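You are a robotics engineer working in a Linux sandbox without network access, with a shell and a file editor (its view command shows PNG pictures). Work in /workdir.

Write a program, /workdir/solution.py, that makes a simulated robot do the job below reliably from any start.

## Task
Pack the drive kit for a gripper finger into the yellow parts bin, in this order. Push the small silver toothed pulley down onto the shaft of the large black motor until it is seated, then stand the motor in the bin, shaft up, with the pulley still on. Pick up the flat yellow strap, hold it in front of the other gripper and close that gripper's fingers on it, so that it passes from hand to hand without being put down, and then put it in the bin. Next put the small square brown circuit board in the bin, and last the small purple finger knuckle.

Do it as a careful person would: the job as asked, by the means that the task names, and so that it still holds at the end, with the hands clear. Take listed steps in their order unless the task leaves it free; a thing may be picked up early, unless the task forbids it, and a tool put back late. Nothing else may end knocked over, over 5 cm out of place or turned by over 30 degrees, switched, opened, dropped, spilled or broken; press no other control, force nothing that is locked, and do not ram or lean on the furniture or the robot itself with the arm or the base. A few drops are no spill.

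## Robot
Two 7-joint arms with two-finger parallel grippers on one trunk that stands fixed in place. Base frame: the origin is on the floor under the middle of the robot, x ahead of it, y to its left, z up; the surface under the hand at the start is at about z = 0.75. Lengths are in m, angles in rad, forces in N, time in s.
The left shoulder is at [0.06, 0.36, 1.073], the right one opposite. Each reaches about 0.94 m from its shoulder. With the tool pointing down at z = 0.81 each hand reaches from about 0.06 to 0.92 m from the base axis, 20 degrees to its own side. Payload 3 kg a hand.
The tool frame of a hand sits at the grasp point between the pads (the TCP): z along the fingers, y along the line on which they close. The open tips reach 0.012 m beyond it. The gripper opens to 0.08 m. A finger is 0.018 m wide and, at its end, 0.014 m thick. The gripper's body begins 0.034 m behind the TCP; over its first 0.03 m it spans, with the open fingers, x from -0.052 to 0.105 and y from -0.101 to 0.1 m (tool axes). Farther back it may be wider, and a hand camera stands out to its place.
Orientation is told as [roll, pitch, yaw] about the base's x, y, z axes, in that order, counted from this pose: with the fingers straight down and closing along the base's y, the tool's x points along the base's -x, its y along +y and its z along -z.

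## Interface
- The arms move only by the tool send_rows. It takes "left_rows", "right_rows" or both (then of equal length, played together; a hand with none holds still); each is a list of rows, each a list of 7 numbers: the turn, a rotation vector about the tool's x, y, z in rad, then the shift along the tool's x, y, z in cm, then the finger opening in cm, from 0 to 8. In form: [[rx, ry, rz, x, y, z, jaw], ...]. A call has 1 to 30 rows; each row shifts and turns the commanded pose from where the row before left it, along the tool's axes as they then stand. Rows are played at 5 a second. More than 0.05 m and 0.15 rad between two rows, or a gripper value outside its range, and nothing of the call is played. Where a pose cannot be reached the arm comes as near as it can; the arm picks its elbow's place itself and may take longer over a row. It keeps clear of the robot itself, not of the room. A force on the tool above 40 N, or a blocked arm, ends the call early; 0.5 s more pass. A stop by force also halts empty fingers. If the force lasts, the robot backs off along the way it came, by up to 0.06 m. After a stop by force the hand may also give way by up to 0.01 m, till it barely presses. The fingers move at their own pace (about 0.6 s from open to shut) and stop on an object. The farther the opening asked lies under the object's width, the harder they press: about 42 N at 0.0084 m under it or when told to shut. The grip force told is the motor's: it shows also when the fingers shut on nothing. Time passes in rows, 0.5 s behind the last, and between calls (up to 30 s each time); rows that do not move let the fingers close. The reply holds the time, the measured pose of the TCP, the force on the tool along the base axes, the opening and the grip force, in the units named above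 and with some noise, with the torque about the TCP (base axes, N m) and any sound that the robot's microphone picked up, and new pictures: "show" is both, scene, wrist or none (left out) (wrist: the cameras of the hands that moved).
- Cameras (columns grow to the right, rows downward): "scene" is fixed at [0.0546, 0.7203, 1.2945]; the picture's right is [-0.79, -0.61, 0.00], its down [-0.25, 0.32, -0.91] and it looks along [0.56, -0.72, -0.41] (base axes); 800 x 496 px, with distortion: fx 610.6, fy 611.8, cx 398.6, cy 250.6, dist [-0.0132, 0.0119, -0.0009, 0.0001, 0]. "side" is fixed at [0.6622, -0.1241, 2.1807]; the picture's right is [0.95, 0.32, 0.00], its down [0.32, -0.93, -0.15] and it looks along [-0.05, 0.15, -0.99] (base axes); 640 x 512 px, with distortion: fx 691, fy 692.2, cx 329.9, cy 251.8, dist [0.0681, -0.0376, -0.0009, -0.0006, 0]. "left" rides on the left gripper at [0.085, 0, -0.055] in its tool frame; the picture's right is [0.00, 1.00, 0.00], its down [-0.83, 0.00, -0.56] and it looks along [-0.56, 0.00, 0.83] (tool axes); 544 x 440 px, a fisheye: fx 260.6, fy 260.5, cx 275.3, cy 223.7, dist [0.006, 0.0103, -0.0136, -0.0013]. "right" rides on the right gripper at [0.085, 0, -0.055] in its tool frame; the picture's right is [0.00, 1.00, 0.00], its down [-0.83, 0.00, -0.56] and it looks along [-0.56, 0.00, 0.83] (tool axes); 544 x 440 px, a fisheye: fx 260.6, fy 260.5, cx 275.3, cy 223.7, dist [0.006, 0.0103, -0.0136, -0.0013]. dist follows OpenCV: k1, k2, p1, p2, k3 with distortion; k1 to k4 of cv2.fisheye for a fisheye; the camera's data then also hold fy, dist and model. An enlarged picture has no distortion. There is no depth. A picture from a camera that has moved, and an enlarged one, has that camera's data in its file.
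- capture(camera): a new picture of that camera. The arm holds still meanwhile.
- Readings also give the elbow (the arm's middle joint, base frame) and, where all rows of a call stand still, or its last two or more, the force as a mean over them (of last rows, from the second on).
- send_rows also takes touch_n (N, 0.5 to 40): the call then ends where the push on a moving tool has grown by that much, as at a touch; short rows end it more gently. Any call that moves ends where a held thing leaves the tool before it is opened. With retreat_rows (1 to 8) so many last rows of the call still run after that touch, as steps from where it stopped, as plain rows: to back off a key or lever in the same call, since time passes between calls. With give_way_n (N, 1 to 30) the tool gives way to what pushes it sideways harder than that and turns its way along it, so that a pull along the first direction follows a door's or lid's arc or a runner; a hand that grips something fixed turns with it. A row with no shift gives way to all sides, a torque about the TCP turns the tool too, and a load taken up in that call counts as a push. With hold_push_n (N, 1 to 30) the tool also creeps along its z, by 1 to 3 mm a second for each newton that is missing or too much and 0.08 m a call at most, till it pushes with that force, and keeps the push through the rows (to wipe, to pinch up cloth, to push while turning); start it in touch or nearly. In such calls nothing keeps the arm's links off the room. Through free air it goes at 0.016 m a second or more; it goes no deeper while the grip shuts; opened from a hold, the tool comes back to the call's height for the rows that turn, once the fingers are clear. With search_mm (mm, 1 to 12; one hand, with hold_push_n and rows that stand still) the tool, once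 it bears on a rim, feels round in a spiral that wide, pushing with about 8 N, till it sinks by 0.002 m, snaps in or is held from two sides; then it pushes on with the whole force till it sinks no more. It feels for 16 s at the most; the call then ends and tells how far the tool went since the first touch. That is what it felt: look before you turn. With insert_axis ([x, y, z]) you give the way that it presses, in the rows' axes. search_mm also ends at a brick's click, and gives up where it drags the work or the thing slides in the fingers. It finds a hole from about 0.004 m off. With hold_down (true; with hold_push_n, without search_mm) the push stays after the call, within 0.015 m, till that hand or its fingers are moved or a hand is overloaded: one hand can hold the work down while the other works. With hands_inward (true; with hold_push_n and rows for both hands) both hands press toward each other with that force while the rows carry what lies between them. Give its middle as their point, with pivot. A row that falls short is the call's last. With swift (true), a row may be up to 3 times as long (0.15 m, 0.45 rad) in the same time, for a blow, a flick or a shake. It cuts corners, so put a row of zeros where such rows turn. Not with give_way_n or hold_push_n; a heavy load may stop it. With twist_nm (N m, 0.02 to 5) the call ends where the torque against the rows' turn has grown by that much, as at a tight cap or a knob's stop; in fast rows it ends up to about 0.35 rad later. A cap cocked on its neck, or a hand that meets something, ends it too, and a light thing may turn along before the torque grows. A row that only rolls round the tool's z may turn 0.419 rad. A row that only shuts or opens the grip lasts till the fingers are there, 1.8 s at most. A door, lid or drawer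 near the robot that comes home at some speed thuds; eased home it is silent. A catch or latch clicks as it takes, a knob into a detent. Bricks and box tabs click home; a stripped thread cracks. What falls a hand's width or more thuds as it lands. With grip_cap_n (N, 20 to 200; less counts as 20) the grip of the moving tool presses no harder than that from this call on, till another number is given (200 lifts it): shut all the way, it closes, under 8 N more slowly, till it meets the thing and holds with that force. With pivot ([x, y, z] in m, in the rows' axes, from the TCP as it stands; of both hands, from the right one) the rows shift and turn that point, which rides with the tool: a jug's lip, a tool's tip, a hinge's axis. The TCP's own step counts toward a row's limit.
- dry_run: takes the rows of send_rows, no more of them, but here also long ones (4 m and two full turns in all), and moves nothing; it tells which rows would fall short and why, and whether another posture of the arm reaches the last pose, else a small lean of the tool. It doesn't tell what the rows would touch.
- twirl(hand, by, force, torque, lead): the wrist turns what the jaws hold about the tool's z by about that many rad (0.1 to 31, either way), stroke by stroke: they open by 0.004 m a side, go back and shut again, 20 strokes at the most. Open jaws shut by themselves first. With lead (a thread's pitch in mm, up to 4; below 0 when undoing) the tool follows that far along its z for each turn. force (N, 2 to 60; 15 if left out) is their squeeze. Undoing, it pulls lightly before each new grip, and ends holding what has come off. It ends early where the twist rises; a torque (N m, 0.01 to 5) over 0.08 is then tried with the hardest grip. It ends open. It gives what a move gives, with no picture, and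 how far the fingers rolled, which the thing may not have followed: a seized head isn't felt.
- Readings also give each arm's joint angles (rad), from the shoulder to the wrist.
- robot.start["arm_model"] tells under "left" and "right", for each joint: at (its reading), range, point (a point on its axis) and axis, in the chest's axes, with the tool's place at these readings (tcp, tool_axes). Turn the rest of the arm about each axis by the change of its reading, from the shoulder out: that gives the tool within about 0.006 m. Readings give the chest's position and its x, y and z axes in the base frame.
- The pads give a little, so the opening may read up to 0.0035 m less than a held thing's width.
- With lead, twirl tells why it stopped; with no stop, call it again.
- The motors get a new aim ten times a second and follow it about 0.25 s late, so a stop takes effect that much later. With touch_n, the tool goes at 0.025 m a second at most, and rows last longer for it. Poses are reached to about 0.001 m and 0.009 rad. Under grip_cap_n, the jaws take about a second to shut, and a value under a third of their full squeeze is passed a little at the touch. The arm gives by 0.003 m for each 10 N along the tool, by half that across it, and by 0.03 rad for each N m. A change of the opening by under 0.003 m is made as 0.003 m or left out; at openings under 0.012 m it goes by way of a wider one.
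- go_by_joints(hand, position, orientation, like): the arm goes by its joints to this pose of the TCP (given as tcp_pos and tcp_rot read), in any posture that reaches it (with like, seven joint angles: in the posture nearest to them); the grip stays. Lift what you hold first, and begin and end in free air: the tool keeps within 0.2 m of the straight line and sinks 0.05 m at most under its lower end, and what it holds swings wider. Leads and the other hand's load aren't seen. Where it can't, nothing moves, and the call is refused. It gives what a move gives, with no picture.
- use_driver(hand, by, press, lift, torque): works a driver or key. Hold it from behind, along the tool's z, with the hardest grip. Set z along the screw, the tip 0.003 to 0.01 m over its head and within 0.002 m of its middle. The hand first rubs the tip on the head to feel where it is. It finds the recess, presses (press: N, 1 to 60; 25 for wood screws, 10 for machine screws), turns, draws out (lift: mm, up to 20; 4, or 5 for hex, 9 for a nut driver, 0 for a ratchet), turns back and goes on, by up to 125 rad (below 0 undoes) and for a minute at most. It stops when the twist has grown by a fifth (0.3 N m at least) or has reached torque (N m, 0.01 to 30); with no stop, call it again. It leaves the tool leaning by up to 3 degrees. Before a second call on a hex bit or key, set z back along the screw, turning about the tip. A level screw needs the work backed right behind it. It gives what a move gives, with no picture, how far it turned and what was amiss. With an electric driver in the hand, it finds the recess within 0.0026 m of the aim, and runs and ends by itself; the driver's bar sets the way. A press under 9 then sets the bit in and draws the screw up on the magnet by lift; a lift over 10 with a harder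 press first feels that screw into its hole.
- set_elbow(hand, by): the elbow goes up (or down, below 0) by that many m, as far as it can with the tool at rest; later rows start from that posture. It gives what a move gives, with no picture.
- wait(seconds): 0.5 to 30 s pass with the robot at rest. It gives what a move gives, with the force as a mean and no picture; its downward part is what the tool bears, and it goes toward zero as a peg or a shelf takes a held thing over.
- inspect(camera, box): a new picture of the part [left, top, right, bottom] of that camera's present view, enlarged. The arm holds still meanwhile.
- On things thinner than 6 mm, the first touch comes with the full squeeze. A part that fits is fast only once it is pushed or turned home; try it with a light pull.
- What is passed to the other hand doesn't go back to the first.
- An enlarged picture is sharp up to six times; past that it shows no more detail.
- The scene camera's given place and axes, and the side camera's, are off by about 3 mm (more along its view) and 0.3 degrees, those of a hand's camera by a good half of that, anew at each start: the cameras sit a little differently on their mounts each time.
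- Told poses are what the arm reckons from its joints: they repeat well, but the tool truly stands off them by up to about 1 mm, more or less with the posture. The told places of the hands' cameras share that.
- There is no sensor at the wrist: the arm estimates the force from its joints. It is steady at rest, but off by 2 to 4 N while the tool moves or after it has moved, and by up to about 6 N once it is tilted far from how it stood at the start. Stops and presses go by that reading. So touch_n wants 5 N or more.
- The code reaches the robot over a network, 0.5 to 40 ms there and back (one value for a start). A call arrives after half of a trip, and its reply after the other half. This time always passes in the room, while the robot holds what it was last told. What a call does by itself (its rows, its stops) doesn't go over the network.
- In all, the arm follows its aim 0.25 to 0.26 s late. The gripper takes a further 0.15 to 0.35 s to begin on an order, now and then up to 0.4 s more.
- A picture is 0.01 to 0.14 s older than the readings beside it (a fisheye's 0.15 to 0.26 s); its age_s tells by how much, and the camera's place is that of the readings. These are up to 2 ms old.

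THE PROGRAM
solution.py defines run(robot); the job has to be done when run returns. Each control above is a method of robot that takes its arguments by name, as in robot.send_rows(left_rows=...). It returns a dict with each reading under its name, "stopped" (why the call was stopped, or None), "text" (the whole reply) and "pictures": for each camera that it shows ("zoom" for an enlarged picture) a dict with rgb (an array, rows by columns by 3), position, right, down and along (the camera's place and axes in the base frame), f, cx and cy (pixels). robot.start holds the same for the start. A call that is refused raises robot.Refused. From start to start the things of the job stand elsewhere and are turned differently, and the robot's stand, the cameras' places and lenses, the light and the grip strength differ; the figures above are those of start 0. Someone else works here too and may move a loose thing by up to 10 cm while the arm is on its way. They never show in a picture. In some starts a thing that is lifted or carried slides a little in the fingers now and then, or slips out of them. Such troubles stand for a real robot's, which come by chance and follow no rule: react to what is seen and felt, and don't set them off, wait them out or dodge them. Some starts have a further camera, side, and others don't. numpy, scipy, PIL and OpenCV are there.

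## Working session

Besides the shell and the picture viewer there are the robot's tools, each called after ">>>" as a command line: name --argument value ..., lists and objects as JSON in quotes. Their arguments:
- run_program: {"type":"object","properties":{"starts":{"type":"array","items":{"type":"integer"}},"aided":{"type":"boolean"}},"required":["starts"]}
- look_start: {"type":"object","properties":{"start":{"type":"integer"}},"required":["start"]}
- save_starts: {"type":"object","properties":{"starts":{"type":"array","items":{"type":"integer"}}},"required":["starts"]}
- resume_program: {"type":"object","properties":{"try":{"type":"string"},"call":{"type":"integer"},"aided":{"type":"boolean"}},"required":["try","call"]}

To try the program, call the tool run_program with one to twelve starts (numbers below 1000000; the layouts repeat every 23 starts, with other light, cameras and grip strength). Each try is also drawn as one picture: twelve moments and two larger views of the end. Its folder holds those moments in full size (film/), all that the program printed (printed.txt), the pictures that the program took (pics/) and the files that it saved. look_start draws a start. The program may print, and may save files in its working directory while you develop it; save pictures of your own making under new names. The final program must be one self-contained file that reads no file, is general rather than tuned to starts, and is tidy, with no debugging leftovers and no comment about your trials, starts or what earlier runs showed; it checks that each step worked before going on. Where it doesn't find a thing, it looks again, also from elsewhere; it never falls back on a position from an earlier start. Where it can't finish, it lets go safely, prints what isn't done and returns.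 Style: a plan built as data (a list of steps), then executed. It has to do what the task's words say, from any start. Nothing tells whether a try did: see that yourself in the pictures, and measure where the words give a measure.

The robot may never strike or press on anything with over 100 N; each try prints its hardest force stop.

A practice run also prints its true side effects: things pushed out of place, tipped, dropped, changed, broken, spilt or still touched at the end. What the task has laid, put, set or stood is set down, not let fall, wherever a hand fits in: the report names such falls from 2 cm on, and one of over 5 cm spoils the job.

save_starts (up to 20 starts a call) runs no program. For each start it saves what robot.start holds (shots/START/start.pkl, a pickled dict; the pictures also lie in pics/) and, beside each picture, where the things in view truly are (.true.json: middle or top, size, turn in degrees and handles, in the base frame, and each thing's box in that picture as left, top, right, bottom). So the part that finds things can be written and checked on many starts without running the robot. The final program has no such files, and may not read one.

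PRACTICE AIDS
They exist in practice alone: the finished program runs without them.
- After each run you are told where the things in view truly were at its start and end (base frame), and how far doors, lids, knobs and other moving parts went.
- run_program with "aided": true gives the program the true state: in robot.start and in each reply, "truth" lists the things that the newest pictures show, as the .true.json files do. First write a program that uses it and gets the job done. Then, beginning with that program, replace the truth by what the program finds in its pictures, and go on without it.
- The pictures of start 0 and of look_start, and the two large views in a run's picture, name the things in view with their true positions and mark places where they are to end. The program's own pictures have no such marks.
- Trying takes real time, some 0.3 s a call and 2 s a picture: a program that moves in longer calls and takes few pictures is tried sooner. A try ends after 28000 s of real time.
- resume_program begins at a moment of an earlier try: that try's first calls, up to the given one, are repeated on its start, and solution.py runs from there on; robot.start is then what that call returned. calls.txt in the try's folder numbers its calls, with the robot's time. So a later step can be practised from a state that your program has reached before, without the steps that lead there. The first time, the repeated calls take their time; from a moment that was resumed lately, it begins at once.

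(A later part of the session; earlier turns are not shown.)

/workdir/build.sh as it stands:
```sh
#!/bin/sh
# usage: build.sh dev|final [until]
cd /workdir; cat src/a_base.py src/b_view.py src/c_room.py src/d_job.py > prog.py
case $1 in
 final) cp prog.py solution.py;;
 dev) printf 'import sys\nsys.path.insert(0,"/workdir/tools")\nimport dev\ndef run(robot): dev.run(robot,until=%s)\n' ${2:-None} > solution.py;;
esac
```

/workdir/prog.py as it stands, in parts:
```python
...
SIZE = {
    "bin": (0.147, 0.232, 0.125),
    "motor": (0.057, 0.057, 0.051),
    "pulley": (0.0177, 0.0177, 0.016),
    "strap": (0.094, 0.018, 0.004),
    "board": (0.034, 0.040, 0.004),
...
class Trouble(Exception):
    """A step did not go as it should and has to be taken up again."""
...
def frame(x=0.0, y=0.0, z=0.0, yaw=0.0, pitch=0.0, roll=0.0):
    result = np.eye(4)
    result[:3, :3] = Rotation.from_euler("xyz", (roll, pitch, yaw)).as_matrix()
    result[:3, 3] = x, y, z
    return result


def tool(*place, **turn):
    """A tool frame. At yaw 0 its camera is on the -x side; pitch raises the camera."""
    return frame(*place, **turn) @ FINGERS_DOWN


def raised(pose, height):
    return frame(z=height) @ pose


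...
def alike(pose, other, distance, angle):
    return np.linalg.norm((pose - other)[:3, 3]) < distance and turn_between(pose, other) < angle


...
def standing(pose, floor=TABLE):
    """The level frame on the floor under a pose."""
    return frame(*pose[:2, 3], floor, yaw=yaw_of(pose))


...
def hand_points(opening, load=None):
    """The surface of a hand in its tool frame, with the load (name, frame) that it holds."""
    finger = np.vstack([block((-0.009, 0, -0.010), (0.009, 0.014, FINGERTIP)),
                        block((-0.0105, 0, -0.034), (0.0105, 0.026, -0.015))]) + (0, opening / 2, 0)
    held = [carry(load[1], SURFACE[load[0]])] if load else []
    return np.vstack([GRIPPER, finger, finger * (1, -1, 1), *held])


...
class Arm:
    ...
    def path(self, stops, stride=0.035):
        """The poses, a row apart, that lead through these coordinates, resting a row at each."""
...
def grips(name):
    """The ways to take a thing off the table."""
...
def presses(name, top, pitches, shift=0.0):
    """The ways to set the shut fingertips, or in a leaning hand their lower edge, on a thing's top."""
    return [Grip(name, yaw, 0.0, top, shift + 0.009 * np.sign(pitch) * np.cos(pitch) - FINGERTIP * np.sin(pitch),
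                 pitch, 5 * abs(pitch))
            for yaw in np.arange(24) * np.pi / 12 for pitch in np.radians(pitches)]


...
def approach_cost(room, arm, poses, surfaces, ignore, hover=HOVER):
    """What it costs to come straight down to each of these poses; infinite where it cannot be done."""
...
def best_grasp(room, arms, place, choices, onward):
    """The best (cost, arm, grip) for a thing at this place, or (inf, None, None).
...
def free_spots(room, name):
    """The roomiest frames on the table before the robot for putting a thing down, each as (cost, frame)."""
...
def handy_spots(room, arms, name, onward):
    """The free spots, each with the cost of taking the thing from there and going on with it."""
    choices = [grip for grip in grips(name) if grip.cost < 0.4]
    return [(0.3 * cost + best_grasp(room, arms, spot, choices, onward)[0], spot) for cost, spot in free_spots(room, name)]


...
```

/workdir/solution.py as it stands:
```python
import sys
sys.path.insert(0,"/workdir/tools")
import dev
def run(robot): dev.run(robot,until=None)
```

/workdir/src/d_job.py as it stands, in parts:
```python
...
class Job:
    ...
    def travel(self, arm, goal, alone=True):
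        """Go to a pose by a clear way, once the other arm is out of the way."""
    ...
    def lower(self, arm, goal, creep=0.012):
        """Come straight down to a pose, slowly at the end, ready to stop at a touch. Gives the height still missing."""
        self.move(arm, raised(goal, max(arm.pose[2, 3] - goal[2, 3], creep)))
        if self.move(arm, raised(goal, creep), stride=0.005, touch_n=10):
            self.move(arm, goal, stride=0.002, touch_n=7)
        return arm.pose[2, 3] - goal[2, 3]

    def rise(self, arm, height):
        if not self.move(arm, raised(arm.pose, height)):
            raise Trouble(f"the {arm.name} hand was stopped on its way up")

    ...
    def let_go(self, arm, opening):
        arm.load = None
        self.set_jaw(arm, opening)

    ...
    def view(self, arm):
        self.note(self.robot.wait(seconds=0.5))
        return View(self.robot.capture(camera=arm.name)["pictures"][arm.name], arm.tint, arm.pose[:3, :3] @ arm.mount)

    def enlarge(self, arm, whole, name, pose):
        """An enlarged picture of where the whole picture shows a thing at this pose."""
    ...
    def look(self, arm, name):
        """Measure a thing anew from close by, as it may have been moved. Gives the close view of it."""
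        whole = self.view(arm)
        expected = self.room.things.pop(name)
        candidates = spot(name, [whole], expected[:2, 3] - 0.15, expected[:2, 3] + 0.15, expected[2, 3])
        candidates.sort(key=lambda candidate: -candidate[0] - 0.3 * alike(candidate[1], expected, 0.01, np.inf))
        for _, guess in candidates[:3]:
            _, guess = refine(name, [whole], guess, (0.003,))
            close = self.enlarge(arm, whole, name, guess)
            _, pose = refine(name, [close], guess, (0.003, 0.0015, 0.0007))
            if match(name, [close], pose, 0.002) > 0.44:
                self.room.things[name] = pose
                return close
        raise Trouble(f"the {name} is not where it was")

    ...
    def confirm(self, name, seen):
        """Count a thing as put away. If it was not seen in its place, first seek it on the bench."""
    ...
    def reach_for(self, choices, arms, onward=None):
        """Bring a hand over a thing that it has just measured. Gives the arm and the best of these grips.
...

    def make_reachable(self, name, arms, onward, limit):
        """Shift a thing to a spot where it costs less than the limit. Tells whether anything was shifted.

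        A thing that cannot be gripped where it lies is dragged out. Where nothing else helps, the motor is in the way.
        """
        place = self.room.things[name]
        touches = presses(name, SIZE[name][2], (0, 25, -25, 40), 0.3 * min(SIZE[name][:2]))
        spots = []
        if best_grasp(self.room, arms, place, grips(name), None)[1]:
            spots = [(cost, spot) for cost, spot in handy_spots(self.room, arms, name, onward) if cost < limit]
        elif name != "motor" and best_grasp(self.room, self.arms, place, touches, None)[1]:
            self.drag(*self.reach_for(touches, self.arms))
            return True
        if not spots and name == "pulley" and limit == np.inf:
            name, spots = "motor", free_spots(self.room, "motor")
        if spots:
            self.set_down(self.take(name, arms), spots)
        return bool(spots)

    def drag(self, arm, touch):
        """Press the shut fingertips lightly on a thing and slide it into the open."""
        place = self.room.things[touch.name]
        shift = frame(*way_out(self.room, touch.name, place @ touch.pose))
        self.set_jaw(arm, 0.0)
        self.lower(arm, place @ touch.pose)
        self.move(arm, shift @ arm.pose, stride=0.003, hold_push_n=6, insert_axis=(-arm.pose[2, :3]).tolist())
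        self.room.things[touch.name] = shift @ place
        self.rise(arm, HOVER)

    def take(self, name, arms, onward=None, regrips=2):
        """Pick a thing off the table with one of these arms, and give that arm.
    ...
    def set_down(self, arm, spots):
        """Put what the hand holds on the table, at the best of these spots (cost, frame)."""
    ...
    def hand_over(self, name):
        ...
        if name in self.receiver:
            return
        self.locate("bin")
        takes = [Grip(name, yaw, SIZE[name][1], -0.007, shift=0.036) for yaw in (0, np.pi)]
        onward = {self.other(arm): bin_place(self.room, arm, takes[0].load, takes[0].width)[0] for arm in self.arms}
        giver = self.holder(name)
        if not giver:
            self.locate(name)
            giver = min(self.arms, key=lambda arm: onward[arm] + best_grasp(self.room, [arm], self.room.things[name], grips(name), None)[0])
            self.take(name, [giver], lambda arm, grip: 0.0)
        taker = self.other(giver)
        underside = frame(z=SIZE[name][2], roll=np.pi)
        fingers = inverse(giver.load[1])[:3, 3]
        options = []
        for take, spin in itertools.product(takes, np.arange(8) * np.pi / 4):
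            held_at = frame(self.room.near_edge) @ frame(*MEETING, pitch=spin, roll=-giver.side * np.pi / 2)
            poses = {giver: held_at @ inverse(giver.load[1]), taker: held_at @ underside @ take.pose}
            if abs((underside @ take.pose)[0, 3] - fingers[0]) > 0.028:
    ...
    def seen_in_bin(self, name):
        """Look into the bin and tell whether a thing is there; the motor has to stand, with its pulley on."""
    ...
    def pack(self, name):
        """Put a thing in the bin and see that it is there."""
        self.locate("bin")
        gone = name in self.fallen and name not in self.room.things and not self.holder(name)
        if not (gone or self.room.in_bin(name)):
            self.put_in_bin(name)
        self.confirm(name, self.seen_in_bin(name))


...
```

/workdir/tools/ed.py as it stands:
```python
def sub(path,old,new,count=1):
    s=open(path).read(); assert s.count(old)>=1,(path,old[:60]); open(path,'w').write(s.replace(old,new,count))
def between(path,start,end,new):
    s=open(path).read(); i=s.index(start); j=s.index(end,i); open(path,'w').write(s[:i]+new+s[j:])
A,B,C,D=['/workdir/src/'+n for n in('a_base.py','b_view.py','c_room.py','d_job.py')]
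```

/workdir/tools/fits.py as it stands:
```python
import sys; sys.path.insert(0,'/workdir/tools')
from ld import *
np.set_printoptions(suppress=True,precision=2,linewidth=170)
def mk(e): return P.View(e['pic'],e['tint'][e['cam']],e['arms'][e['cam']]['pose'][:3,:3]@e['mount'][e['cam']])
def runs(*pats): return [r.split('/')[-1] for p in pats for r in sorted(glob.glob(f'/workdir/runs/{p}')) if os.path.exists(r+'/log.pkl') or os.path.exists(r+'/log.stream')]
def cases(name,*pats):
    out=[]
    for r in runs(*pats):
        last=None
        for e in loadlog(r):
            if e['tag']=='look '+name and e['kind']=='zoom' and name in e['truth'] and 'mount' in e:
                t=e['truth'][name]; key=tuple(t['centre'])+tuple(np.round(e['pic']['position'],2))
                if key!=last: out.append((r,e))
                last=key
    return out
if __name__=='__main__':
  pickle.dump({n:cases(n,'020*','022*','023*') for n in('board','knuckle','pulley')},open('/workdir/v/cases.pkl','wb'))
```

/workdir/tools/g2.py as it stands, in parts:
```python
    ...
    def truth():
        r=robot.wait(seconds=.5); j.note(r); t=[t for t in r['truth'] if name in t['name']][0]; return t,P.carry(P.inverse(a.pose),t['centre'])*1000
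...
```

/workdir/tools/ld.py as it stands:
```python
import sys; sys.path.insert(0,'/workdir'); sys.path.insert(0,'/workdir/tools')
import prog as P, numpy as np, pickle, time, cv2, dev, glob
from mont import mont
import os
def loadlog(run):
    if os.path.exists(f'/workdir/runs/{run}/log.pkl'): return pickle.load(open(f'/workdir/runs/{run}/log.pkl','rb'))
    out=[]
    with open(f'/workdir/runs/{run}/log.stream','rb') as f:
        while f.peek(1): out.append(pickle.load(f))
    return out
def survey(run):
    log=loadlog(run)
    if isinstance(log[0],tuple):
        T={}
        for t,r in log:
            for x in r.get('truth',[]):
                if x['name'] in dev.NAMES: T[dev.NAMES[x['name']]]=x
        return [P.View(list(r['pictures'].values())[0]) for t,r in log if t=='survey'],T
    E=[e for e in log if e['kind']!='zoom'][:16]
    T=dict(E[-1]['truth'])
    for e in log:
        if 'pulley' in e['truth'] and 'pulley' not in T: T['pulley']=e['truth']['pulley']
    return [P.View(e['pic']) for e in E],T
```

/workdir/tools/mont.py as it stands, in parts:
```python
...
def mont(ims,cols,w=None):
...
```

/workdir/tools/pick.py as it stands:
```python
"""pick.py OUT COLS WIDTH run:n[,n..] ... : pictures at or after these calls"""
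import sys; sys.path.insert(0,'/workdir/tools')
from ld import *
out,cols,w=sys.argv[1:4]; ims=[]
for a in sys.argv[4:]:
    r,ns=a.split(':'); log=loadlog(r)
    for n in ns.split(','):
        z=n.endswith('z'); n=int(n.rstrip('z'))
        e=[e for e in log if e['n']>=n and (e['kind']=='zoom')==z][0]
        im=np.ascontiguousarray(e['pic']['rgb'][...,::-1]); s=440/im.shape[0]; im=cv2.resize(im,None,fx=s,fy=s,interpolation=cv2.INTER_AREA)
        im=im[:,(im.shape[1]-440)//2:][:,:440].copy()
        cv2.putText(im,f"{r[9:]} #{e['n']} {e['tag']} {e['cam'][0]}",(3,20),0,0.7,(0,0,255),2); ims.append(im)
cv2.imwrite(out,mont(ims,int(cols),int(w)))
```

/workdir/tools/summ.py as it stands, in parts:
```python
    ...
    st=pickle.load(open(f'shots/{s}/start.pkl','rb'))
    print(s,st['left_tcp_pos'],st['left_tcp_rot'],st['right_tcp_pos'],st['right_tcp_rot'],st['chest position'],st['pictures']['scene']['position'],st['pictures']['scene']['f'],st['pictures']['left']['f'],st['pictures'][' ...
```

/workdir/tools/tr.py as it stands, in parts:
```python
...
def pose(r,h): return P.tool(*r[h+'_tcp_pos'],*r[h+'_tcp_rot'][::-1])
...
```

```bash
cd /workdir && python /tmp/a.py | grep -A7 "^board [0-9]"; sed -n 1,200p runs/022_start303/full.txt | sed -n 1,14p | cut -c1-170; python tools/pick.py v/a.png 4 1600 022_start303:58,59z,216,217z 022_start310:152,153z 023_start402:287,288z
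```

```text
board 52 err max 32.6, 90% 2.9; yaw max 72.0
   0.63 0.45 e2.9 y0 t0 start312:157
   0.70 0.51 e0.6 y0 t0 start303:194
   0.71 0.60 e0.1 y0 t0 start112:166
   0.71 0.70 e1.7 y0 t180 start402:403
   0.72 0.72 e2.4 y0 t180 start402:675
   0.89 0.80 e32.6 y72 t17 start400:471
   0.76 0.69 e3.5 y0 t0 start304:233
[43s #41]    survey bin[-0.5 1.1 0] motor[1.3 0.2 -7] ? strap[1.2 0.3 1] board[1.5 0.6 -0] knuckle[1.7 1.3 2]
[43s #41] done: survey the bench
[62s #43] motor is at [0.599, -0.176, 0.775] -128.0 0 was [0.553, -0.136, 0.775]
[63s #44] motor is at [0.604, -0.18, 0.775] -128.0 0 was [0.599, -0.176, 0.775]
[63s #46]        left pulley[-0.8 0.2 0]
[79s #55]        pulley l  [-0.1 -0.3  9.3] tilt -1 depth 10.8 moved [-0.1 -0.3  1.3] err [0.6 0.  0.8]
[84s #61] slide the pulley onto the motor's shaft: the motor is not where it was
[130s #103]    survey bin[-0.2 0.3 0] strap[-0.3 0.1 1] board[0.7 0.8 1] knuckle[1.6 1.1 0] motor[0.6 0.1 13]
[147s #108]        left motor[-1.1 -0.4 1]
[148s #111]        pulley l  [-0.1 -0.2 10.8] tilt -0 depth 9.2 moved [-0.   0.2  1.5] err [ 0.1 -0.4  1. ]
[157s #115]        thread True 4 calls 9s [-0.2  0.5  0.7]
[161s #120]        left motor[-1.2 -0.2 1]
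[161s #120] done: slide the pulley onto the motor's shaft
[161s #120] done: press the pulley home
```

View /workdir/v/a.png

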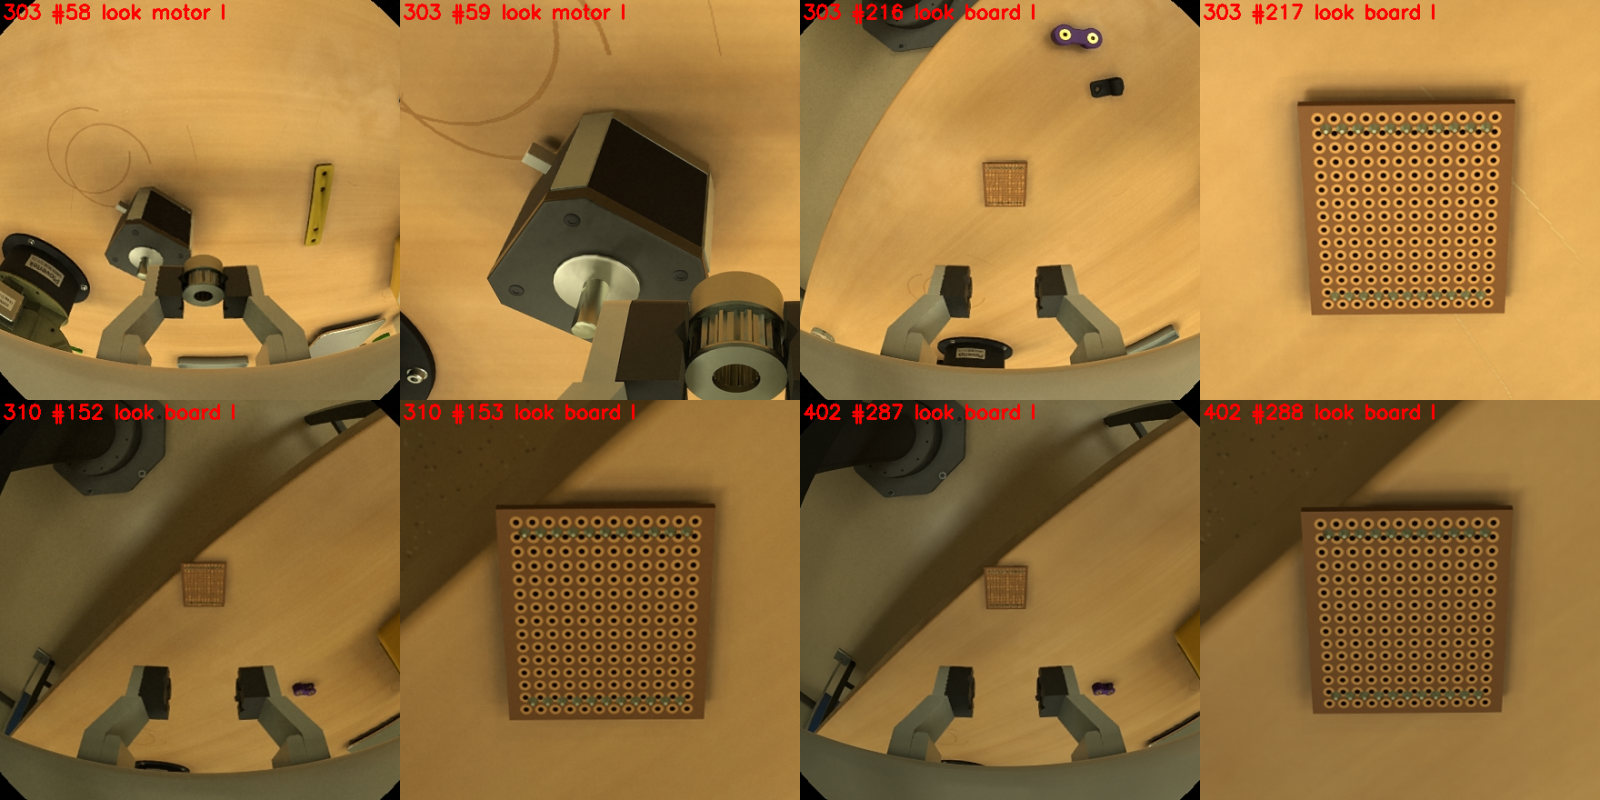

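```bash
cd /workdir && cat > /tmp/e.py <<'E'
import sys; sys.path.insert(0,'/workdir/tools')
from ed import *
sub(D,'pose, 0.002) > 0.44','pose, 0.002) > 0.48')
sub(D,'''            giver = min(self.arms, key=lambda arm: onward[arm] + best_grasp(self.room, [arm], self.room.things[name], grips(name), None)[0])
''','''            reach = {arm: best_grasp(self.room, [arm], self.room.things[name], grips(name), None)[0] for arm in self.arms}
            giver = min(self.arms, key=lambda arm: onward[arm] + min(reach[arm], 10))
''')
between(D,'    def make_reachable','    def drag','''    def make_reachable(self, name, arms, onward, limit):
        """Shift a thing to a spot where it costs less than the limit. Tells whether anything was shifted.

        A thing that cannot be gripped where it lies is dragged out. For the pulley, the motor can make way.
        """
        place = self.room.things[name]
        helpers = arms if name in self.receiver else self.arms
        touches = presses(name, SIZE[name][2], (0, 15, -15, 28, -28), 0.3 * min(SIZE[name][:2]))
        by_motor = "pulley" in name and alike(place, self.room.things["motor"], 0.1, np.inf)
        spots = []
        if best_grasp(self.room, helpers, place, grips(name), None)[1]:
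            spots = [(cost, spot) for cost, spot in handy_spots(self.room, arms, name, onward) if cost < limit]
        elif name != "motor" and not by_motor and best_grasp(self.room, helpers, place, touches, None)[1]:
            self.drag(*self.reach_for(touches, helpers))
            return True
        if not spots and "pulley" in name and limit == np.inf:
            name, spots = "motor", free_spots(self.room, "motor")
        if spots:
            self.set_down(self.take(name, helpers), spots)
        return bool(spots)

''')
sub(D,'''        self.confirm(name, self.seen_in_bin(name))
''','''        seen = self.seen_in_bin(name)
        if gone and not seen:
            raise Trouble(f"the {name} is nowhere to be seen")
        self.confirm(name, seen)
''')
E
python /tmp/e.py; cat > tools/pre.py <<'E'
"""practice only: make trouble on purpose before a step"""
import numpy as np, os
def rng(): return np.random.default_rng(int(os.getcwd().split('start')[-1].split('_')[0]))
def topple(P,job,spy,photos=0,at=None):
    r=rng(); arm=job.take('pulley',job.arms)
    spots=[s for c,s in P.free_spots(job.room,'pulley')]
    for _ in range(200):
        s=spots[r.integers(min(8,len(spots)))] if at is None else P.frame(*(job.room.things['motor'][:2,3]+r.normal(size=2)*0+at),.75)
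        g=P.tool(*s[:2,3],.75+.034,r.uniform(0,6.3),np.radians(66))
        if np.isfinite(P.approach_cost(job.room,arm,[g],[P.hand_points(.04)],())[0]): break
    job.travel(arm,P.raised(g,.05)); job.lower(arm,g); p=P.standing(arm.pose@arm.load[1]); job.let_go(arm,.04); job.rise(arm,.1)
    job.travel(arm,P.tool(*p[:2,3],.88,0)); job.view(arm)
    print('TOPPLED',spy.truth['pulley'])
    c=spy.truth['pulley']['centre']; p=P.frame(c[0],c[1],.75); job.room.things['pulley']=p
    for k in range(photos):
        g=P.tool(c[0],c[1],.865,k*2*np.pi/photos+.3,np.radians(-22)*(k%2))
        if np.isfinite(P.approach_cost(job.room,arm,[g],[P.hand_points(.08)],(),.01)[0]):
            spy.tag='lying'; job.travel(arm,g); job.enlarge(arm,job.view(arm),'pulley',p); spy.tag=''
E
echo '{"watch":[],"drop_from":400,"drop":{"pulley":20,"motor":26,"strap":70,"board":28,"knuckle":28},"pre":{"320":[1,"topple",8],"321":[1,"topple",8],"322":[1,"topple",8],"323":[1,"topple",8],"324":[1,"topple",8],"325":[1,"topple",8]}}' > v/dev.json; ./build.sh dev 2
```

```text
(no output)
```

>>> run_program --starts '[320,321,322,323,324,325]' --aided true

```text
start 320: the program ran to its end; ended at 133 s after 92 calls; force stops 0; side effects: motor pulley tipped; picture: runs/024_start320/film.png
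truly, at the start (base frame, m): large stepper motor shaft middle [0.586, -0.031, 0.809], turned to -0.0 degrees (shut 0.0, open 360.0); large stepper motor middle [0.582, -0.03, 0.775], turned 171.0 degrees; spares bin top [0.657, 0.176, 0.754], turned -72.0 degrees; yellow motor strap middle [0.649, -0.151, 0.752], turned -6.0 degrees; parts bin middle [0.657, 0.176, 0.812], turned -72.0 degrees; brown prototype board middle [0.5, -0.224, 0.752], turned 137.0 degrees; small purple finger knuckle middle [0.492, 0.374, 0.756], turned -48.0 degrees; boom signal wire middle [0.685, -0.333, 0.98]; boom forearm middle [0.667, -0.408, 1.056], turned to 0.0 degrees (shut 0.0, open 25.0); boom servo wire middle [0.697, -0.338, 0.966]; camera head middle [0.793, -0.264, 1.034], turned to 0.0 degrees (shut 0.0, open 40.0); boom video cable middle [0.731, -0.344, 0.98]; camera head lead middle [0.776, -0.312, 1.01]; lens focus ring middle [0.822, -0.227, 1.041], turned to 0.0 degrees (shut 0.0, open 120.0); boom upper link middle [0.662, -0.439, 0.987], turned to -0.0 degrees (shut 0.0, open 20.0); press lever middle [0.766, 0.53, 1.031], turned to -0.0 degrees (shut 0.0, open 125.0)
truly, at the end (base frame, m): large stepper motor shaft middle [0.586, -0.031, 0.809], turned to -0.0 degrees (shut 0.0, open 360.0); large stepper motor middle [0.582, -0.03, 0.775], turned 171.0 degrees; spares bin top [0.657, 0.176, 0.754], turned -72.0 degrees; yellow motor strap middle [0.649, -0.151, 0.752], turned -6.0 degrees; parts bin middle [0.657, 0.176, 0.812], turned -72.0 degrees; brown prototype board middle [0.5, -0.224, 0.752], turned 137.0 degrees; small purple finger knuckle middle [0.492, 0.374, 0.756], turned -48.0 degrees; bottle cap middle [0.46, -0.7, 0.966], turned 90.0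 degrees; boom forearm middle [0.667, -0.408, 1.056], turned to 0.0 degrees (shut 0.0, open 25.0); boom upper link middle [0.662, -0.439, 0.987], turned to -0.0 degrees (shut 0.0, open 20.0); water bottle middle [0.46, -0.7, 0.854], turned 90.0 degrees; boom signal wire middle [0.685, -0.333, 0.98]; boom servo wire middle [0.697, -0.338, 0.966]; boom video cable middle [0.731, -0.344, 0.98]; press lever middle [0.766, 0.53, 1.031], turned to -0.0 degrees (shut 0.0, open 125.0)
truly, parts that move: large stepper motor shaft turns from 0 (shut) to 360 (open) degrees: -0 at the start, -0 to -0 on the way, -0 at the end; boom forearm turns from 0 (shut) to 25 (open) degrees: 0 at the start, 0 to 0 on the way, 0 at the end; camera head turns from 0 (shut) to 40 (open) degrees: 0 at the start, 0 to 0 on the way, 0 at the end; lens focus ring turns from 0 (shut) to 120 (open) degrees: 0 at the start, 0 to 0 on the way, 0 at the end; boom upper link turns from 0 (shut) to 20 (open) degrees: -0 at the start, -0 to -0 on the way, -0 at the end; press lever turns from 0 (shut) to 125 (open) degrees: -0 at the start, -0 to -0 on the way, -0 at the end; press ram slides from 0 (shut) to 34 (open) mm: 0 at the start, 0 to 0 on the way, 0 at the end; boom turntable turns from 0 (shut) to 20 (open) degrees: -0 at the start, -0 to -0 on the way, -0 at the end
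TOPPLED {'name': 'toothed pulley', 'centre': [0.497, -0.118, 0.759], 'size': [0.018, 0.017, 0.016], 'yaw': -32.0, 'tilt': 90, 'foot_top_z': [0.747, 0.77]}
#92 sim 133s real 158s cpu 19s 317MB

start 321: the program ran to its end; ended at 139 s after 93 calls; force stops 0; side effects: motor pulley tipped; picture: runs/024_start321/film.png
truly, at the start (base frame, m): large stepper motor shaft middle [0.609, 0.05, 0.809], turned to 0.0 degrees (shut 0.0, open 360.0); large stepper motor middle [0.613, 0.051, 0.775], turned 9.0 degrees; spares bin top [0.745, 0.125, 0.754], turned 2.0 degrees; yellow motor strap middle [0.561, -0.23, 0.752], turned -100.0 degrees; parts bin middle [0.745, 0.125, 0.812], turned 2.0 degrees; brown prototype board middle [0.454, 0.084, 0.752], turned 74.0 degrees; small purple finger knuckle middle [0.398, 0.303, 0.756], turned -90.0 degrees; boom forearm middle [0.667, -0.358, 1.056], turned to 0.0 degrees (shut 0.0, open 25.0); boom signal wire middle [0.685, -0.283, 0.98]; boom servo wire middle [0.697, -0.288, 0.966]; boom video cable middle [0.731, -0.294, 0.98]; camera head lead middle [0.776, -0.262, 1.01]; camera head middle [0.793, -0.213, 1.034], turned to 0.0 degrees (shut 0.0, open 40.0); boom upper link middle [0.662, -0.389, 0.987], turned to -0.0 degrees (shut 0.0, open 20.0); lens focus ring middle [0.822, -0.177, 1.041], turned to 0.0 degrees (shut 0.0, open 120.0); boom turntable middle [0.707, -0.299, 0.852], turned to -0.0 degrees (shut 0.0, open 20.0)
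truly, at the end (base frame, m): large stepper motor shaft middle [0.609, 0.05, 0.809], turned to 0.0 degrees (shut 0.0, open 360.0); large stepper motor middle [0.613, 0.051, 0.775], turned 9.0 degrees; spares bin top [0.745, 0.125, 0.754], turned 2.0 degrees; yellow motor strap middle [0.561, -0.23, 0.752], turned -100.0 degrees; parts bin middle [0.745, 0.125, 0.812], turned 2.0 degrees; brown prototype board middle [0.454, 0.084, 0.752], turned 74.0 degrees; small purple finger knuckle middle [0.398, 0.303, 0.756], turned -90.0 degrees; bottle cap middle [0.46, -0.65, 0.966], turned 90.0 degrees; boom forearm middle [0.667, -0.358, 1.056], turned to 0.0 degrees (shut 0.0, open 25.0); boom upper link middle [0.662, -0.389, 0.987], turned to -0.0 degrees (shut 0.0, open 20.0); water bottle middle [0.46, -0.65, 0.854], turned 90.0 degrees; boom signal wire middle [0.685, -0.283, 0.98]; boom servo wire middle [0.697, -0.288, 0.966]; boom video cable middle [0.731, -0.294, 0.98]
truly, parts that move: large stepper motor shaft turns from 0 (shut) to 360 (open) degrees: 0 at the start, 0 to 0 on the way, 0 at the end; boom forearm turns from 0 (shut) to 25 (open) degrees: 0 at the start, 0 to 0 on the way, 0 at the end; camera head turns from 0 (shut) to 40 (open) degrees: 0 at the start, 0 to 0 on the way, 0 at the end; boom upper link turns from 0 (shut) to 20 (open) degrees: -0 at the start, -0 to -0 on the way, -0 at the end; lens focus ring turns from 0 (shut) to 120 (open) degrees: 0 at the start, 0 to 0 on the way, 0 at the end; boom turntable turns from 0 (shut) to 20 (open) degrees: -0 at the start, -0 to -0 on the way, -0 at the end; press lever turns from 0 (shut) to 125 (open) degrees: -0 at the start, -0 to -0 on the way, -0 at the end; press ram slides from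 0 (shut) to 34 (open) mm: 0 at the start, 0 to 0 on the way, 0 at the end
TOPPLED {'name': 'toothed pulley', 'centre': [0.553, 0.2, 0.759], 'size': [0.018, 0.017, 0.016], 'yaw': -85.0, 'tilt': 90, 'foot_top_z': [0.747, 0.77]}
#93 sim 139s real 169s cpu 20s 311MB

start 322: the program ran to its end; ended at 140 s after 92 calls; force stops 0; side effects: motor pulley tipped; picture: runs/024_start322/film.png
truly, at the start (base frame, m): large stepper motor shaft middle [0.777, -0.031, 0.809], turned to 0.0 degrees (shut 0.0, open 360.0); large stepper motor middle [0.773, -0.031, 0.775], turned 175.0 degrees; spares bin top [0.687, 0.218, 0.754], turned -155.0 degrees; yellow motor strap middle [0.627, -0.178, 0.752], turned 31.0 degrees; parts bin middle [0.687, 0.218, 0.812], turned -155.0 degrees; brown prototype board middle [0.719, -0.204, 0.752], turned 22.0 degrees; small purple finger knuckle middle [0.514, 0.197, 0.756], turned -119.0 degrees; boom forearm middle [0.717, -0.358, 1.056], turned to 0.0 degrees (shut 0.0, open 25.0); boom signal wire middle [0.735, -0.283, 0.98]; boom servo wire middle [0.747, -0.288, 0.966]; boom video cable middle [0.781, -0.294, 0.98]; camera head middle [0.843, -0.214, 1.034], turned to 0.0 degrees (shut 0.0, open 40.0); boom upper link middle [0.712, -0.389, 0.987], turned to -0.0 degrees (shut 0.0, open 20.0); camera head lead middle [0.826, -0.262, 1.01]; lens focus ring middle [0.872, -0.177, 1.041], turned to 0.0 degrees (shut 0.0, open 120.0); boom turntable middle [0.757, -0.299, 0.852], turned to -0.0 degrees (shut 0.0, open 20.0)
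truly, at the end (base frame, m): large stepper motor shaft middle [0.777, -0.031, 0.809], turned to 0.0 degrees (shut 0.0, open 360.0); large stepper motor middle [0.773, -0.031, 0.775], turned 175.0 degrees; spares bin top [0.687, 0.218, 0.754], turned -155.0 degrees; yellow motor strap middle [0.627, -0.178, 0.752], turned 31.0 degrees; parts bin middle [0.687, 0.218, 0.812], turned -155.0 degrees; brown prototype board middle [0.719, -0.204, 0.752], turned 22.0 degrees; small purple finger knuckle middle [0.514, 0.197, 0.756], turned -119.0 degrees; bottle cap middle [0.51, -0.65, 0.966], turned 90.0 degrees; water bottle middle [0.51, -0.65, 0.854], turned 90.0 degrees; boom forearm middle [0.717, -0.358, 1.056], turned to 0.0 degrees (shut 0.0, open 25.0); boom upper link middle [0.712, -0.389, 0.987], turned to -0.0 degrees (shut 0.0, open 20.0)
truly, parts that move: large stepper motor shaft turns from 0 (shut) to 360 (open) degrees: 0 at the start, 0 to 0 on the way, 0 at the end; boom forearm turns from 0 (shut) to 25 (open) degrees: 0 at the start, 0 to 0 on the way, 0 at the end; camera head turns from 0 (shut) to 40 (open) degrees: 0 at the start, 0 to 0 on the way, 0 at the end; boom upper link turns from 0 (shut) to 20 (open) degrees: -0 at the start, -0 to -0 on the way, -0 at the end; lens focus ring turns from 0 (shut) to 120 (open) degrees: 0 at the start, 0 to 0 on the way, 0 at the end; boom turntable turns from 0 (shut) to 20 (open) degrees: -0 at the start, -0 to -0 on the way, -0 at the end; press lever turns from 0 (shut) to 125 (open) degrees: -0 at the start, -0 to -0 on the way, -0 at the end
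TOPPLED {'name': 'toothed pulley', 'centre': [0.641, -0.042, 0.759], 'size': [0.018, 0.017, 0.016], 'yaw': 155.0, 'tilt': 90, 'foot_top_z': [0.747, 0.77]}
#92 sim 140s real 174s cpu 20s 319MB

start 323: the program ran to its end; ended at 144 s after 92 calls; force stops 0; side effects: motor pulley tipped; picture: runs/024_start323/film.png
truly, at the start (base frame, m): large stepper motor shaft middle [0.462, -0.207, 0.809], turned to -0.0 degrees (shut 0.0, open 360.0); large stepper motor middle [0.466, -0.205, 0.775], turned 20.0 degrees; spares bin top [0.732, 0.146, 0.754], turned -118.0 degrees; yellow motor strap middle [0.596, -0.195, 0.752], turned 56.0 degrees; parts bin middle [0.732, 0.146, 0.812], turned -118.0 degrees; brown prototype board middle [0.712, -0.149, 0.752], turned 44.0 degrees; small purple finger knuckle middle [0.72, 0.351, 0.756], turned -163.0 degrees; boom forearm middle [0.717, -0.358, 1.056], turned to 0.0 degrees (shut 0.0, open 25.0); boom signal wire middle [0.735, -0.283, 0.98]; boom servo wire middle [0.747, -0.288, 0.966]; boom video cable middle [0.781, -0.294, 0.98]; boom upper link middle [0.712, -0.389, 0.987], turned to -0.0 degrees (shut 0.0, open 20.0); camera head lead middle [0.826, -0.262, 1.01]; camera head middle [0.843, -0.214, 1.034], turned to 0.0 degrees (shut 0.0, open 40.0); lens focus ring middle [0.872, -0.177, 1.041], turned to 0.0 degrees (shut 0.0, open 120.0); boom turntable middle [0.757, -0.299, 0.852], turned to -0.0 degrees (shut 0.0, open 20.0)
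truly, at the end (base frame, m): large stepper motor shaft middle [0.462, -0.207, 0.809], turned to -0.0 degrees (shut 0.0, open 360.0); large stepper motor middle [0.466, -0.205, 0.775], turned 20.0 degrees; spares bin top [0.732, 0.146, 0.754], turned -118.0 degrees; yellow motor strap middle [0.596, -0.195, 0.752], turned 56.0 degrees; parts bin middle [0.732, 0.146, 0.812], turned -118.0 degrees; brown prototype board middle [0.712, -0.149, 0.752], turned 44.0 degrees; small purple finger knuckle middle [0.72, 0.351, 0.756], turned -163.0 degrees; bottle cap middle [0.51, -0.65, 0.966], turned 90.0 degrees; water bottle middle [0.51, -0.65, 0.854], turned 90.0 degrees; boom forearm middle [0.717, -0.358, 1.056], turned to 0.0 degrees (shut 0.0, open 25.0); boom upper link middle [0.712, -0.389, 0.987], turned to -0.0 degrees (shut 0.0, open 20.0)
truly, parts that move: large stepper motor shaft turns from 0 (shut) to 360 (open) degrees: -0 at the start, -0 to -0 on the way, -0 at the end; boom forearm turns from 0 (shut) to 25 (open) degrees: 0 at the start, 0 to 0 on the way, 0 at the end; boom upper link turns from 0 (shut) to 20 (open) degrees: -0 at the start, -0 to -0 on the way, -0 at the end; camera head turns from 0 (shut) to 40 (open) degrees: 0 at the start, 0 to 0 on the way, 0 at the end; lens focus ring turns from 0 (shut) to 120 (open) degrees: 0 at the start, 0 to 0 on the way, 0 at the end; boom turntable turns from 0 (shut) to 20 (open) degrees: -0 at the start, -0 to -0 on the way, -0 at the end; press lever turns from 0 (shut) to 125 (open) degrees: -0 at the start, -0 to -0 on the way, -0 at the end; press ram slides from 0 (shut) to 34 (open) mm: 0 at the start, 0 to 0 on the way, 0 at the end
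#41 survey found only ['bin', 'motor', 'pulley', 'strap', 'board']
TOPPLED {'name': 'toothed pulley', 'centre': [0.546, 0.238, 0.759], 'size': [0.018, 0.017, 0.016], 'yaw': -74.0, 'tilt': 90, 'foot_top_z': [0.746, 0.771]}
#92 sim 144s real 177s cpu 20s 301MB

start 324: the program ran to its end; ended at 665 s after 457 calls; force stops 0; side effects: motor pulley tipped; picture: runs/024_start324/film.png
truly, at the start (base frame, m): large stepper motor shaft middle [0.554, -0.31, 0.809], turned to 0.0 degrees (shut 0.0, open 360.0); large stepper motor middle [0.551, -0.307, 0.775], turned 141.0 degrees; spares bin top [0.786, 0.012, 0.754], turned -158.0 degrees; yellow motor strap middle [0.714, -0.262, 0.752], turned 121.0 degrees; parts bin middle [0.786, 0.012, 0.812], turned -158.0 degrees; brown prototype board middle [0.528, -0.194, 0.752], turned -99.0 degrees; small purple finger knuckle middle [0.793, 0.209, 0.756], turned 103.0 degrees; boom forearm middle [0.767, -0.458, 1.056], turned to 0.0 degrees (shut 0.0, open 25.0); boom upper link middle [0.762, -0.489, 0.987], turned to -0.0 degrees (shut 0.0, open 20.0); boom signal wire middle [0.785, -0.383, 0.98]; boom servo wire middle [0.797, -0.388, 0.966]; boom video cable middle [0.831, -0.394, 0.98]; camera head lead middle [0.876, -0.362, 1.01]; boom turntable middle [0.807, -0.399, 0.852], turned to -0.0 degrees (shut 0.0, open 20.0); bottle cap middle [0.56, -0.75, 0.966], turned 90.0 degrees; camera head middle [0.893, -0.314, 1.034], turned to 0.0 degrees (shut 0.0, open 40.0)
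truly, at the end (base frame, m): large stepper motor shaft middle [0.554, -0.31, 0.809], turned to 0.0 degrees (shut 0.0, open 360.0); large stepper motor middle [0.551, -0.307, 0.775], turned 141.0 degrees; spares bin top [0.786, 0.012, 0.754], turned -158.0 degrees; yellow motor strap middle [0.714, -0.262, 0.752], turned 121.0 degrees; parts bin middle [0.786, 0.012, 0.812], turned -158.0 degrees; brown prototype board middle [0.528, -0.194, 0.752], turned -99.0 degrees; small purple finger knuckle middle [0.793, 0.209, 0.756], turned 103.0 degrees; bottle cap middle [0.56, -0.75, 0.966], turned 90.0 degrees; boom forearm middle [0.767, -0.458, 1.056], turned to 0.0 degrees (shut 0.0, open 25.0); boom upper link middle [0.762, -0.489, 0.987], turned to -0.0 degrees (shut 0.0, open 20.0)
truly, parts that move: large stepper motor shaft turns from 0 (shut) to 360 (open) degrees: 0 at the start, 0 to 0 on the way, 0 at the end; boom forearm turns from 0 (shut) to 25 (open) degrees: 0 at the start, 0 to 0 on the way, 0 at the end; boom upper link turns from 0 (shut) to 20 (open) degrees: -0 at the start, -0 to -0 on the way, -0 at the end; boom turntable turns from 0 (shut) to 20 (open) degrees: -0 at the start, -0 to -0 on the way, -0 at the end; camera head turns from 0 (shut) to 40 (open) degrees: 0 at the start, 0 to 0 on the way, 0 at the end; press lever turns from 0 (shut) to 125 (open) degrees: -0 at the start, -0 to -0 on the way, -0 at the end; lens focus ring turns from 0 (shut) to 120 (open) degrees: 0 at the start, 0 to 0 on the way, 0 at the end; press ram slides from 0 (shut) to 34 (open) mm: 0 at the start, 0 to 0 on the way, 0 at the end
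#65 stopped in row 6 (right hand): the arm was blocked; the commanded pose is now the measured one
#67 pre: the right hand has no clear way
#118 pre: the pulley is not where it was
#167 pre: the pulley is not where it was
#216 pre: the pulley is not where it was
#266 pre: the pulley is not where it was
#315 pre: the pulley is not where it was
#364 pre: the pulley is not where it was
#413 pre: the pulley is not where it was
#455 NOT done: pre
#457 sim 665s real 717s cpu 138s 357MB

start 325: the program ran to its end; ended at 141 s after 94 calls; force stops 0; side effects: motor pulley tipped; picture: runs/024_start325/film.png
truly, at the start (base frame, m): large stepper motor shaft middle [0.703, -0.312, 0.809], turned to 0.0 degrees (shut 0.0, open 360.0); large stepper motor middle [0.702, -0.308, 0.775], turned 105.0 degrees; spares bin top [0.735, 0.159, 0.754], turned -9.0 degrees; yellow motor strap middle [0.666, -0.214, 0.752], turned 143.0 degrees; parts bin middle [0.735, 0.159, 0.812], turned -9.0 degrees; brown prototype board middle [0.683, -0.037, 0.752], turned -1.0 degrees; small purple finger knuckle middle [0.562, -0.01, 0.756], turned 139.0 degrees; boom forearm middle [0.717, -0.458, 1.056], turned to 0.0 degrees (shut 0.0, open 25.0); boom signal wire middle [0.735, -0.383, 0.98]; boom servo wire middle [0.747, -0.388, 0.966]; boom upper link middle [0.712, -0.489, 0.987], turned to -0.0 degrees (shut 0.0, open 20.0); boom video cable middle [0.781, -0.394, 0.98]; camera head middle [0.843, -0.314, 1.034], turned to 0.0 degrees (shut 0.0, open 40.0); camera head lead middle [0.826, -0.362, 1.01]; lens focus ring middle [0.872, -0.277, 1.041], turned to 0.0 degrees (shut 0.0, open 120.0); boom turntable middle [0.757, -0.399, 0.852], turned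 to -0.0 degrees (shut 0.0, open 20.0)
truly, at the end (base frame, m): large stepper motor shaft middle [0.703, -0.312, 0.809], turned to 0.0 degrees (shut 0.0, open 360.0); large stepper motor middle [0.702, -0.308, 0.775], turned 105.0 degrees; spares bin top [0.735, 0.159, 0.754], turned -9.0 degrees; yellow motor strap middle [0.666, -0.214, 0.752], turned 143.0 degrees; parts bin middle [0.735, 0.159, 0.812], turned -9.0 degrees; brown prototype board middle [0.683, -0.037, 0.752], turned -1.0 degrees; small purple finger knuckle middle [0.562, -0.01, 0.756], turned 139.0 degrees; bottle cap middle [0.51, -0.75, 0.966], turned 90.0 degrees; boom forearm middle [0.717, -0.458, 1.056], turned to 0.0 degrees (shut 0.0, open 25.0); boom upper link middle [0.712, -0.489, 0.987], turned to -0.0 degrees (shut 0.0, open 20.0); boom signal wire middle [0.735, -0.383, 0.98]; water bottle middle [0.51, -0.75, 0.854], turned 90.0 degrees; boom servo wire middle [0.747, -0.388, 0.966]
truly, parts that move: large stepper motor shaft turns from 0 (shut) to 360 (open) degrees: 0 at the start, 0 to 0 on the way, 0 at the end; boom forearm turns from 0 (shut) to 25 (open) degrees: 0 at the start, 0 to 0 on the way, 0 at the end; boom upper link turns from 0 (shut) to 20 (open) degrees: -0 at the start, -0 to -0 on the way, -0 at the end; camera head turns from 0 (shut) to 40 (open) degrees: 0 at the start, 0 to 0 on the way, 0 at the end; lens focus ring turns from 0 (shut) to 120 (open) degrees: 0 at the start, 0 to 0 on the way, 0 at the end; boom turntable turns from 0 (shut) to 20 (open) degrees: -0 at the start, -0 to -0 on the way, -0 at the end; press lever turns from 0 (shut) to 125 (open) degrees: -0 at the start, -0 to -0 on the way, -0 at the end
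TOPPLED {'name': 'toothed pulley', 'centre': [0.544, 0.117, 0.759], 'size': [0.018, 0.017, 0.016], 'yaw': -133.0, 'tilt': 90, 'foot_top_z': [0.746, 0.771]}
#94 sim 141s real 171s cpu 17s 316MB
```

```bash
cd /workdir && cat solution.py && sed -n 1,14p runs/024_start324/full.txt | cut -c1-200; cat > /tmp/a.py <<'E'
import sys; sys.path.insert(0,'/workdir/tools')
from fits import *
T=pickle.load(open('/workdir/runs/024_start324/trace.pkl','rb'))
for t in T[54:70]:
    r=t['rep']; print(t['n'],t['call'],t['rows'],r.get('right_tcp_pos'),r.get('right_tcp_rot'),r.get('right_joint angles'),r.get('right_force'),(r.get('stopped') or '')[:60])
C=[];ims=[]
for r in runs('024*','023_start306'):
    L=loadlog(r); k=0
    for i,e in enumerate(L):
        if e['kind']=='zoom' and e['truth'].get('pulley',{}).get('tilt',0)>80 and L[i-1]['kind']!='zoom' and (e['tag']=='lying' or k<2):
            k+=1; C.append((r,L[i-1],e)); im=cv2.resize(np.ascontiguousarray(e['pic']['rgb'][...,::-1]),(300,300),interpolation=cv2.INTER_AREA); cv2.putText(im,f"{r[9:]} {e['n']}",(3,20),0,.6,(0,0,255),2); ims.append(im)
pickle.dump(C,open('/workdir/v/lying.pkl','wb')); print(len(C))
cv2.imwrite('/workdir/v/a.png',mont(ims,8,1920))
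E
python /tmp/a.py
```

```text
import sys
sys.path.insert(0,"/workdir/tools")
import dev
def run(robot): dev.run(robot,until=2)
[43s #41]    survey bin[0.3 0.6 -0] motor[-0.7 0.8 -0] ? strap[-0.6 0.2 0] board[-0.2 0.2 -0] knuckle[-0.2 -0.1 -6]
[43s #41] done: survey the bench
[69s #48]        right pulley[-2.3 -0.7 2]
[77s #52]        right pulley[-1.2 1.2 -2]
[92s #61]        pulley r  [2.7 1.3 9.3] tilt -10 depth 12.0 moved [ 0.7  1.3 -0.1] err [-0.9  1.3 -0.3]
[104s #65] stopped in row 6 (right hand): the arm was blocked; the commanded pose is now the measured one 
[107s #67] pre: the right hand has no clear way
[183s #111]    survey bin[0.2 0.1 -0] motor[-1.1 -0.4 -1] strap[-0.5 -0.1 -0] board[-0.3 -0.0 0] knuckle[-0.1 1.7 -10] pulley[-2.6 2.6 -0]
[203s #118] pre: the pulley is not where it was
[249s #160]    survey bin[0.2 0.7 -0] motor[-0.9 0.9 -1] strap[-0.7 0.2 -0] board[-0.2 0.2 -1] knuckle[-0.1 0.0 -6] pulley[-2.6 2.9 3]
[270s #167] pre: the pulley is not where it was
[316s #209]    survey bin[0.1 -0.0 -0] motor[-0.8 -0.4 -1] strap[-0.4 -0.2 -0] board[-0.2 -0.0 -0] knuckle[-0.2 0.9 -8] pulley[-2.9 3.0 -0]
[337s #216] pre: the pulley is not where it was
[389s #259]    survey bin[0.2 0.6 -0] motor[-0.9 0.8 -1] strap[-0.7 0.3 -0] board[-0.3 0.3 -0] knuckle[-0.2 0.3 -5] pulley[-2.6 3.0 -3]
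55 send_rows 19 [0.7291, -0.1494, 0.7803] [-0.004, -0.208, 1.713] [0.154, 0.862, 0.141, 1.566, 0.155, 0.7, -1.587] [-1.0, 0.9, 2.3] 
56 send_rows 8 [0.7288, -0.1486, 0.768] [0.002, -0.216, 1.71] [0.148, 0.89, 0.147, 1.552, 0.159, 0.691, -1.592] [-0.7, 1.0, 1.2] 
57 send_rows 1 [0.7289, -0.1485, 0.7682] [0.01, -0.211, 1.709] [0.152, 0.894, 0.143, 1.543, 0.155, 0.705, -1.587] [-0.5, 0.8, 1.6] 
58 send_rows 4 [0.7289, -0.1485, 0.807] [0.01, -0.213, 1.709] [0.145, 0.815, 0.148, 1.573, 0.152, 0.752, -1.574] [0.8, 2.0, 0.7] 
59 wait 0 [0.7289, -0.1484, 0.8071] [0.009, -0.211, 1.709] [0.145, 0.815, 0.148, 1.573, 0.152, 0.752, -1.574] [0.6, 1.9, 0.8] 
60 capture 0 None None None None 
61 inspect 0 None None None None 
62 send_rows 30 [0.6485, 0.1795, 0.9138] [0.001, 1.155, -2.692] [1.452, 1.175, -0.935, 1.693, 0.012, -0.424, -2.203] [-3.1, 0.9, 4.2] 
63 send_rows 5 [0.649, 0.18, 0.8338] [-0.002, 1.156, -2.693] [1.424, 1.374, -0.909, 1.58, 0.164, -0.456, -2.213] [-2.0, 1.5, 3.1] 
64 send_rows 2 [0.6496, 0.1792, 0.834] [-0.002, 1.155, -2.702] [1.428, 1.377, -0.915, 1.581, 0.173, -0.447, -2.211] [-2.1, 1.8, 3.1] 
65 send_rows 9 [0.6492, 0.1814, 0.8148] [-0.002, 1.155, -2.702] [1.424, 1.435, -0.922, 1.536, 0.204, -0.44, -2.196] [-1.8, 1.5, 2.9] stopped in row 6 (right hand): the arm was blocked; the comm
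66 send_rows 1 [0.6492, 0.1813, 0.8151] [-0.003, 1.155, -2.702] [1.424, 1.433, -0.922, 1.539, 0.202, -0.442, -2.196] [-1.8, 1.5, 2.9] 
67 send_rows 6 [0.6496, 0.1807, 0.9152] [0.0, 1.154, -2.7] [1.45, 1.169, -0.93, 1.688, 0.03, -0.412, -2.222] [-2.5, 1.1, 2.2] 
68 send_rows 30 [0.4171, -0.3, 1.0666] [-0.129, -0.265, 0.911] [2.429, 1.019, -2.368, 2.765, 0.916, 1.129, -1.424] [-0.2, 1.6, 0.9] 
69 send_rows 11 [0.34, -0.4608, 1.1181] [0.004, -0.002, 0.002] [1.977, 1.063, -2.536, 2.644, 0.527, 1.489, -0.89] [0.8, 2.2, 0.3] 
70 go_by_joints 0 [0.3404, -0.4603, 1.12] [-0.002, 0.002, 0.0] [-0.328, -0.848, -0.012, 2.672, -0.012, 1.318, -0.333] [-0.5, 1.3, 0.7] 
34
```

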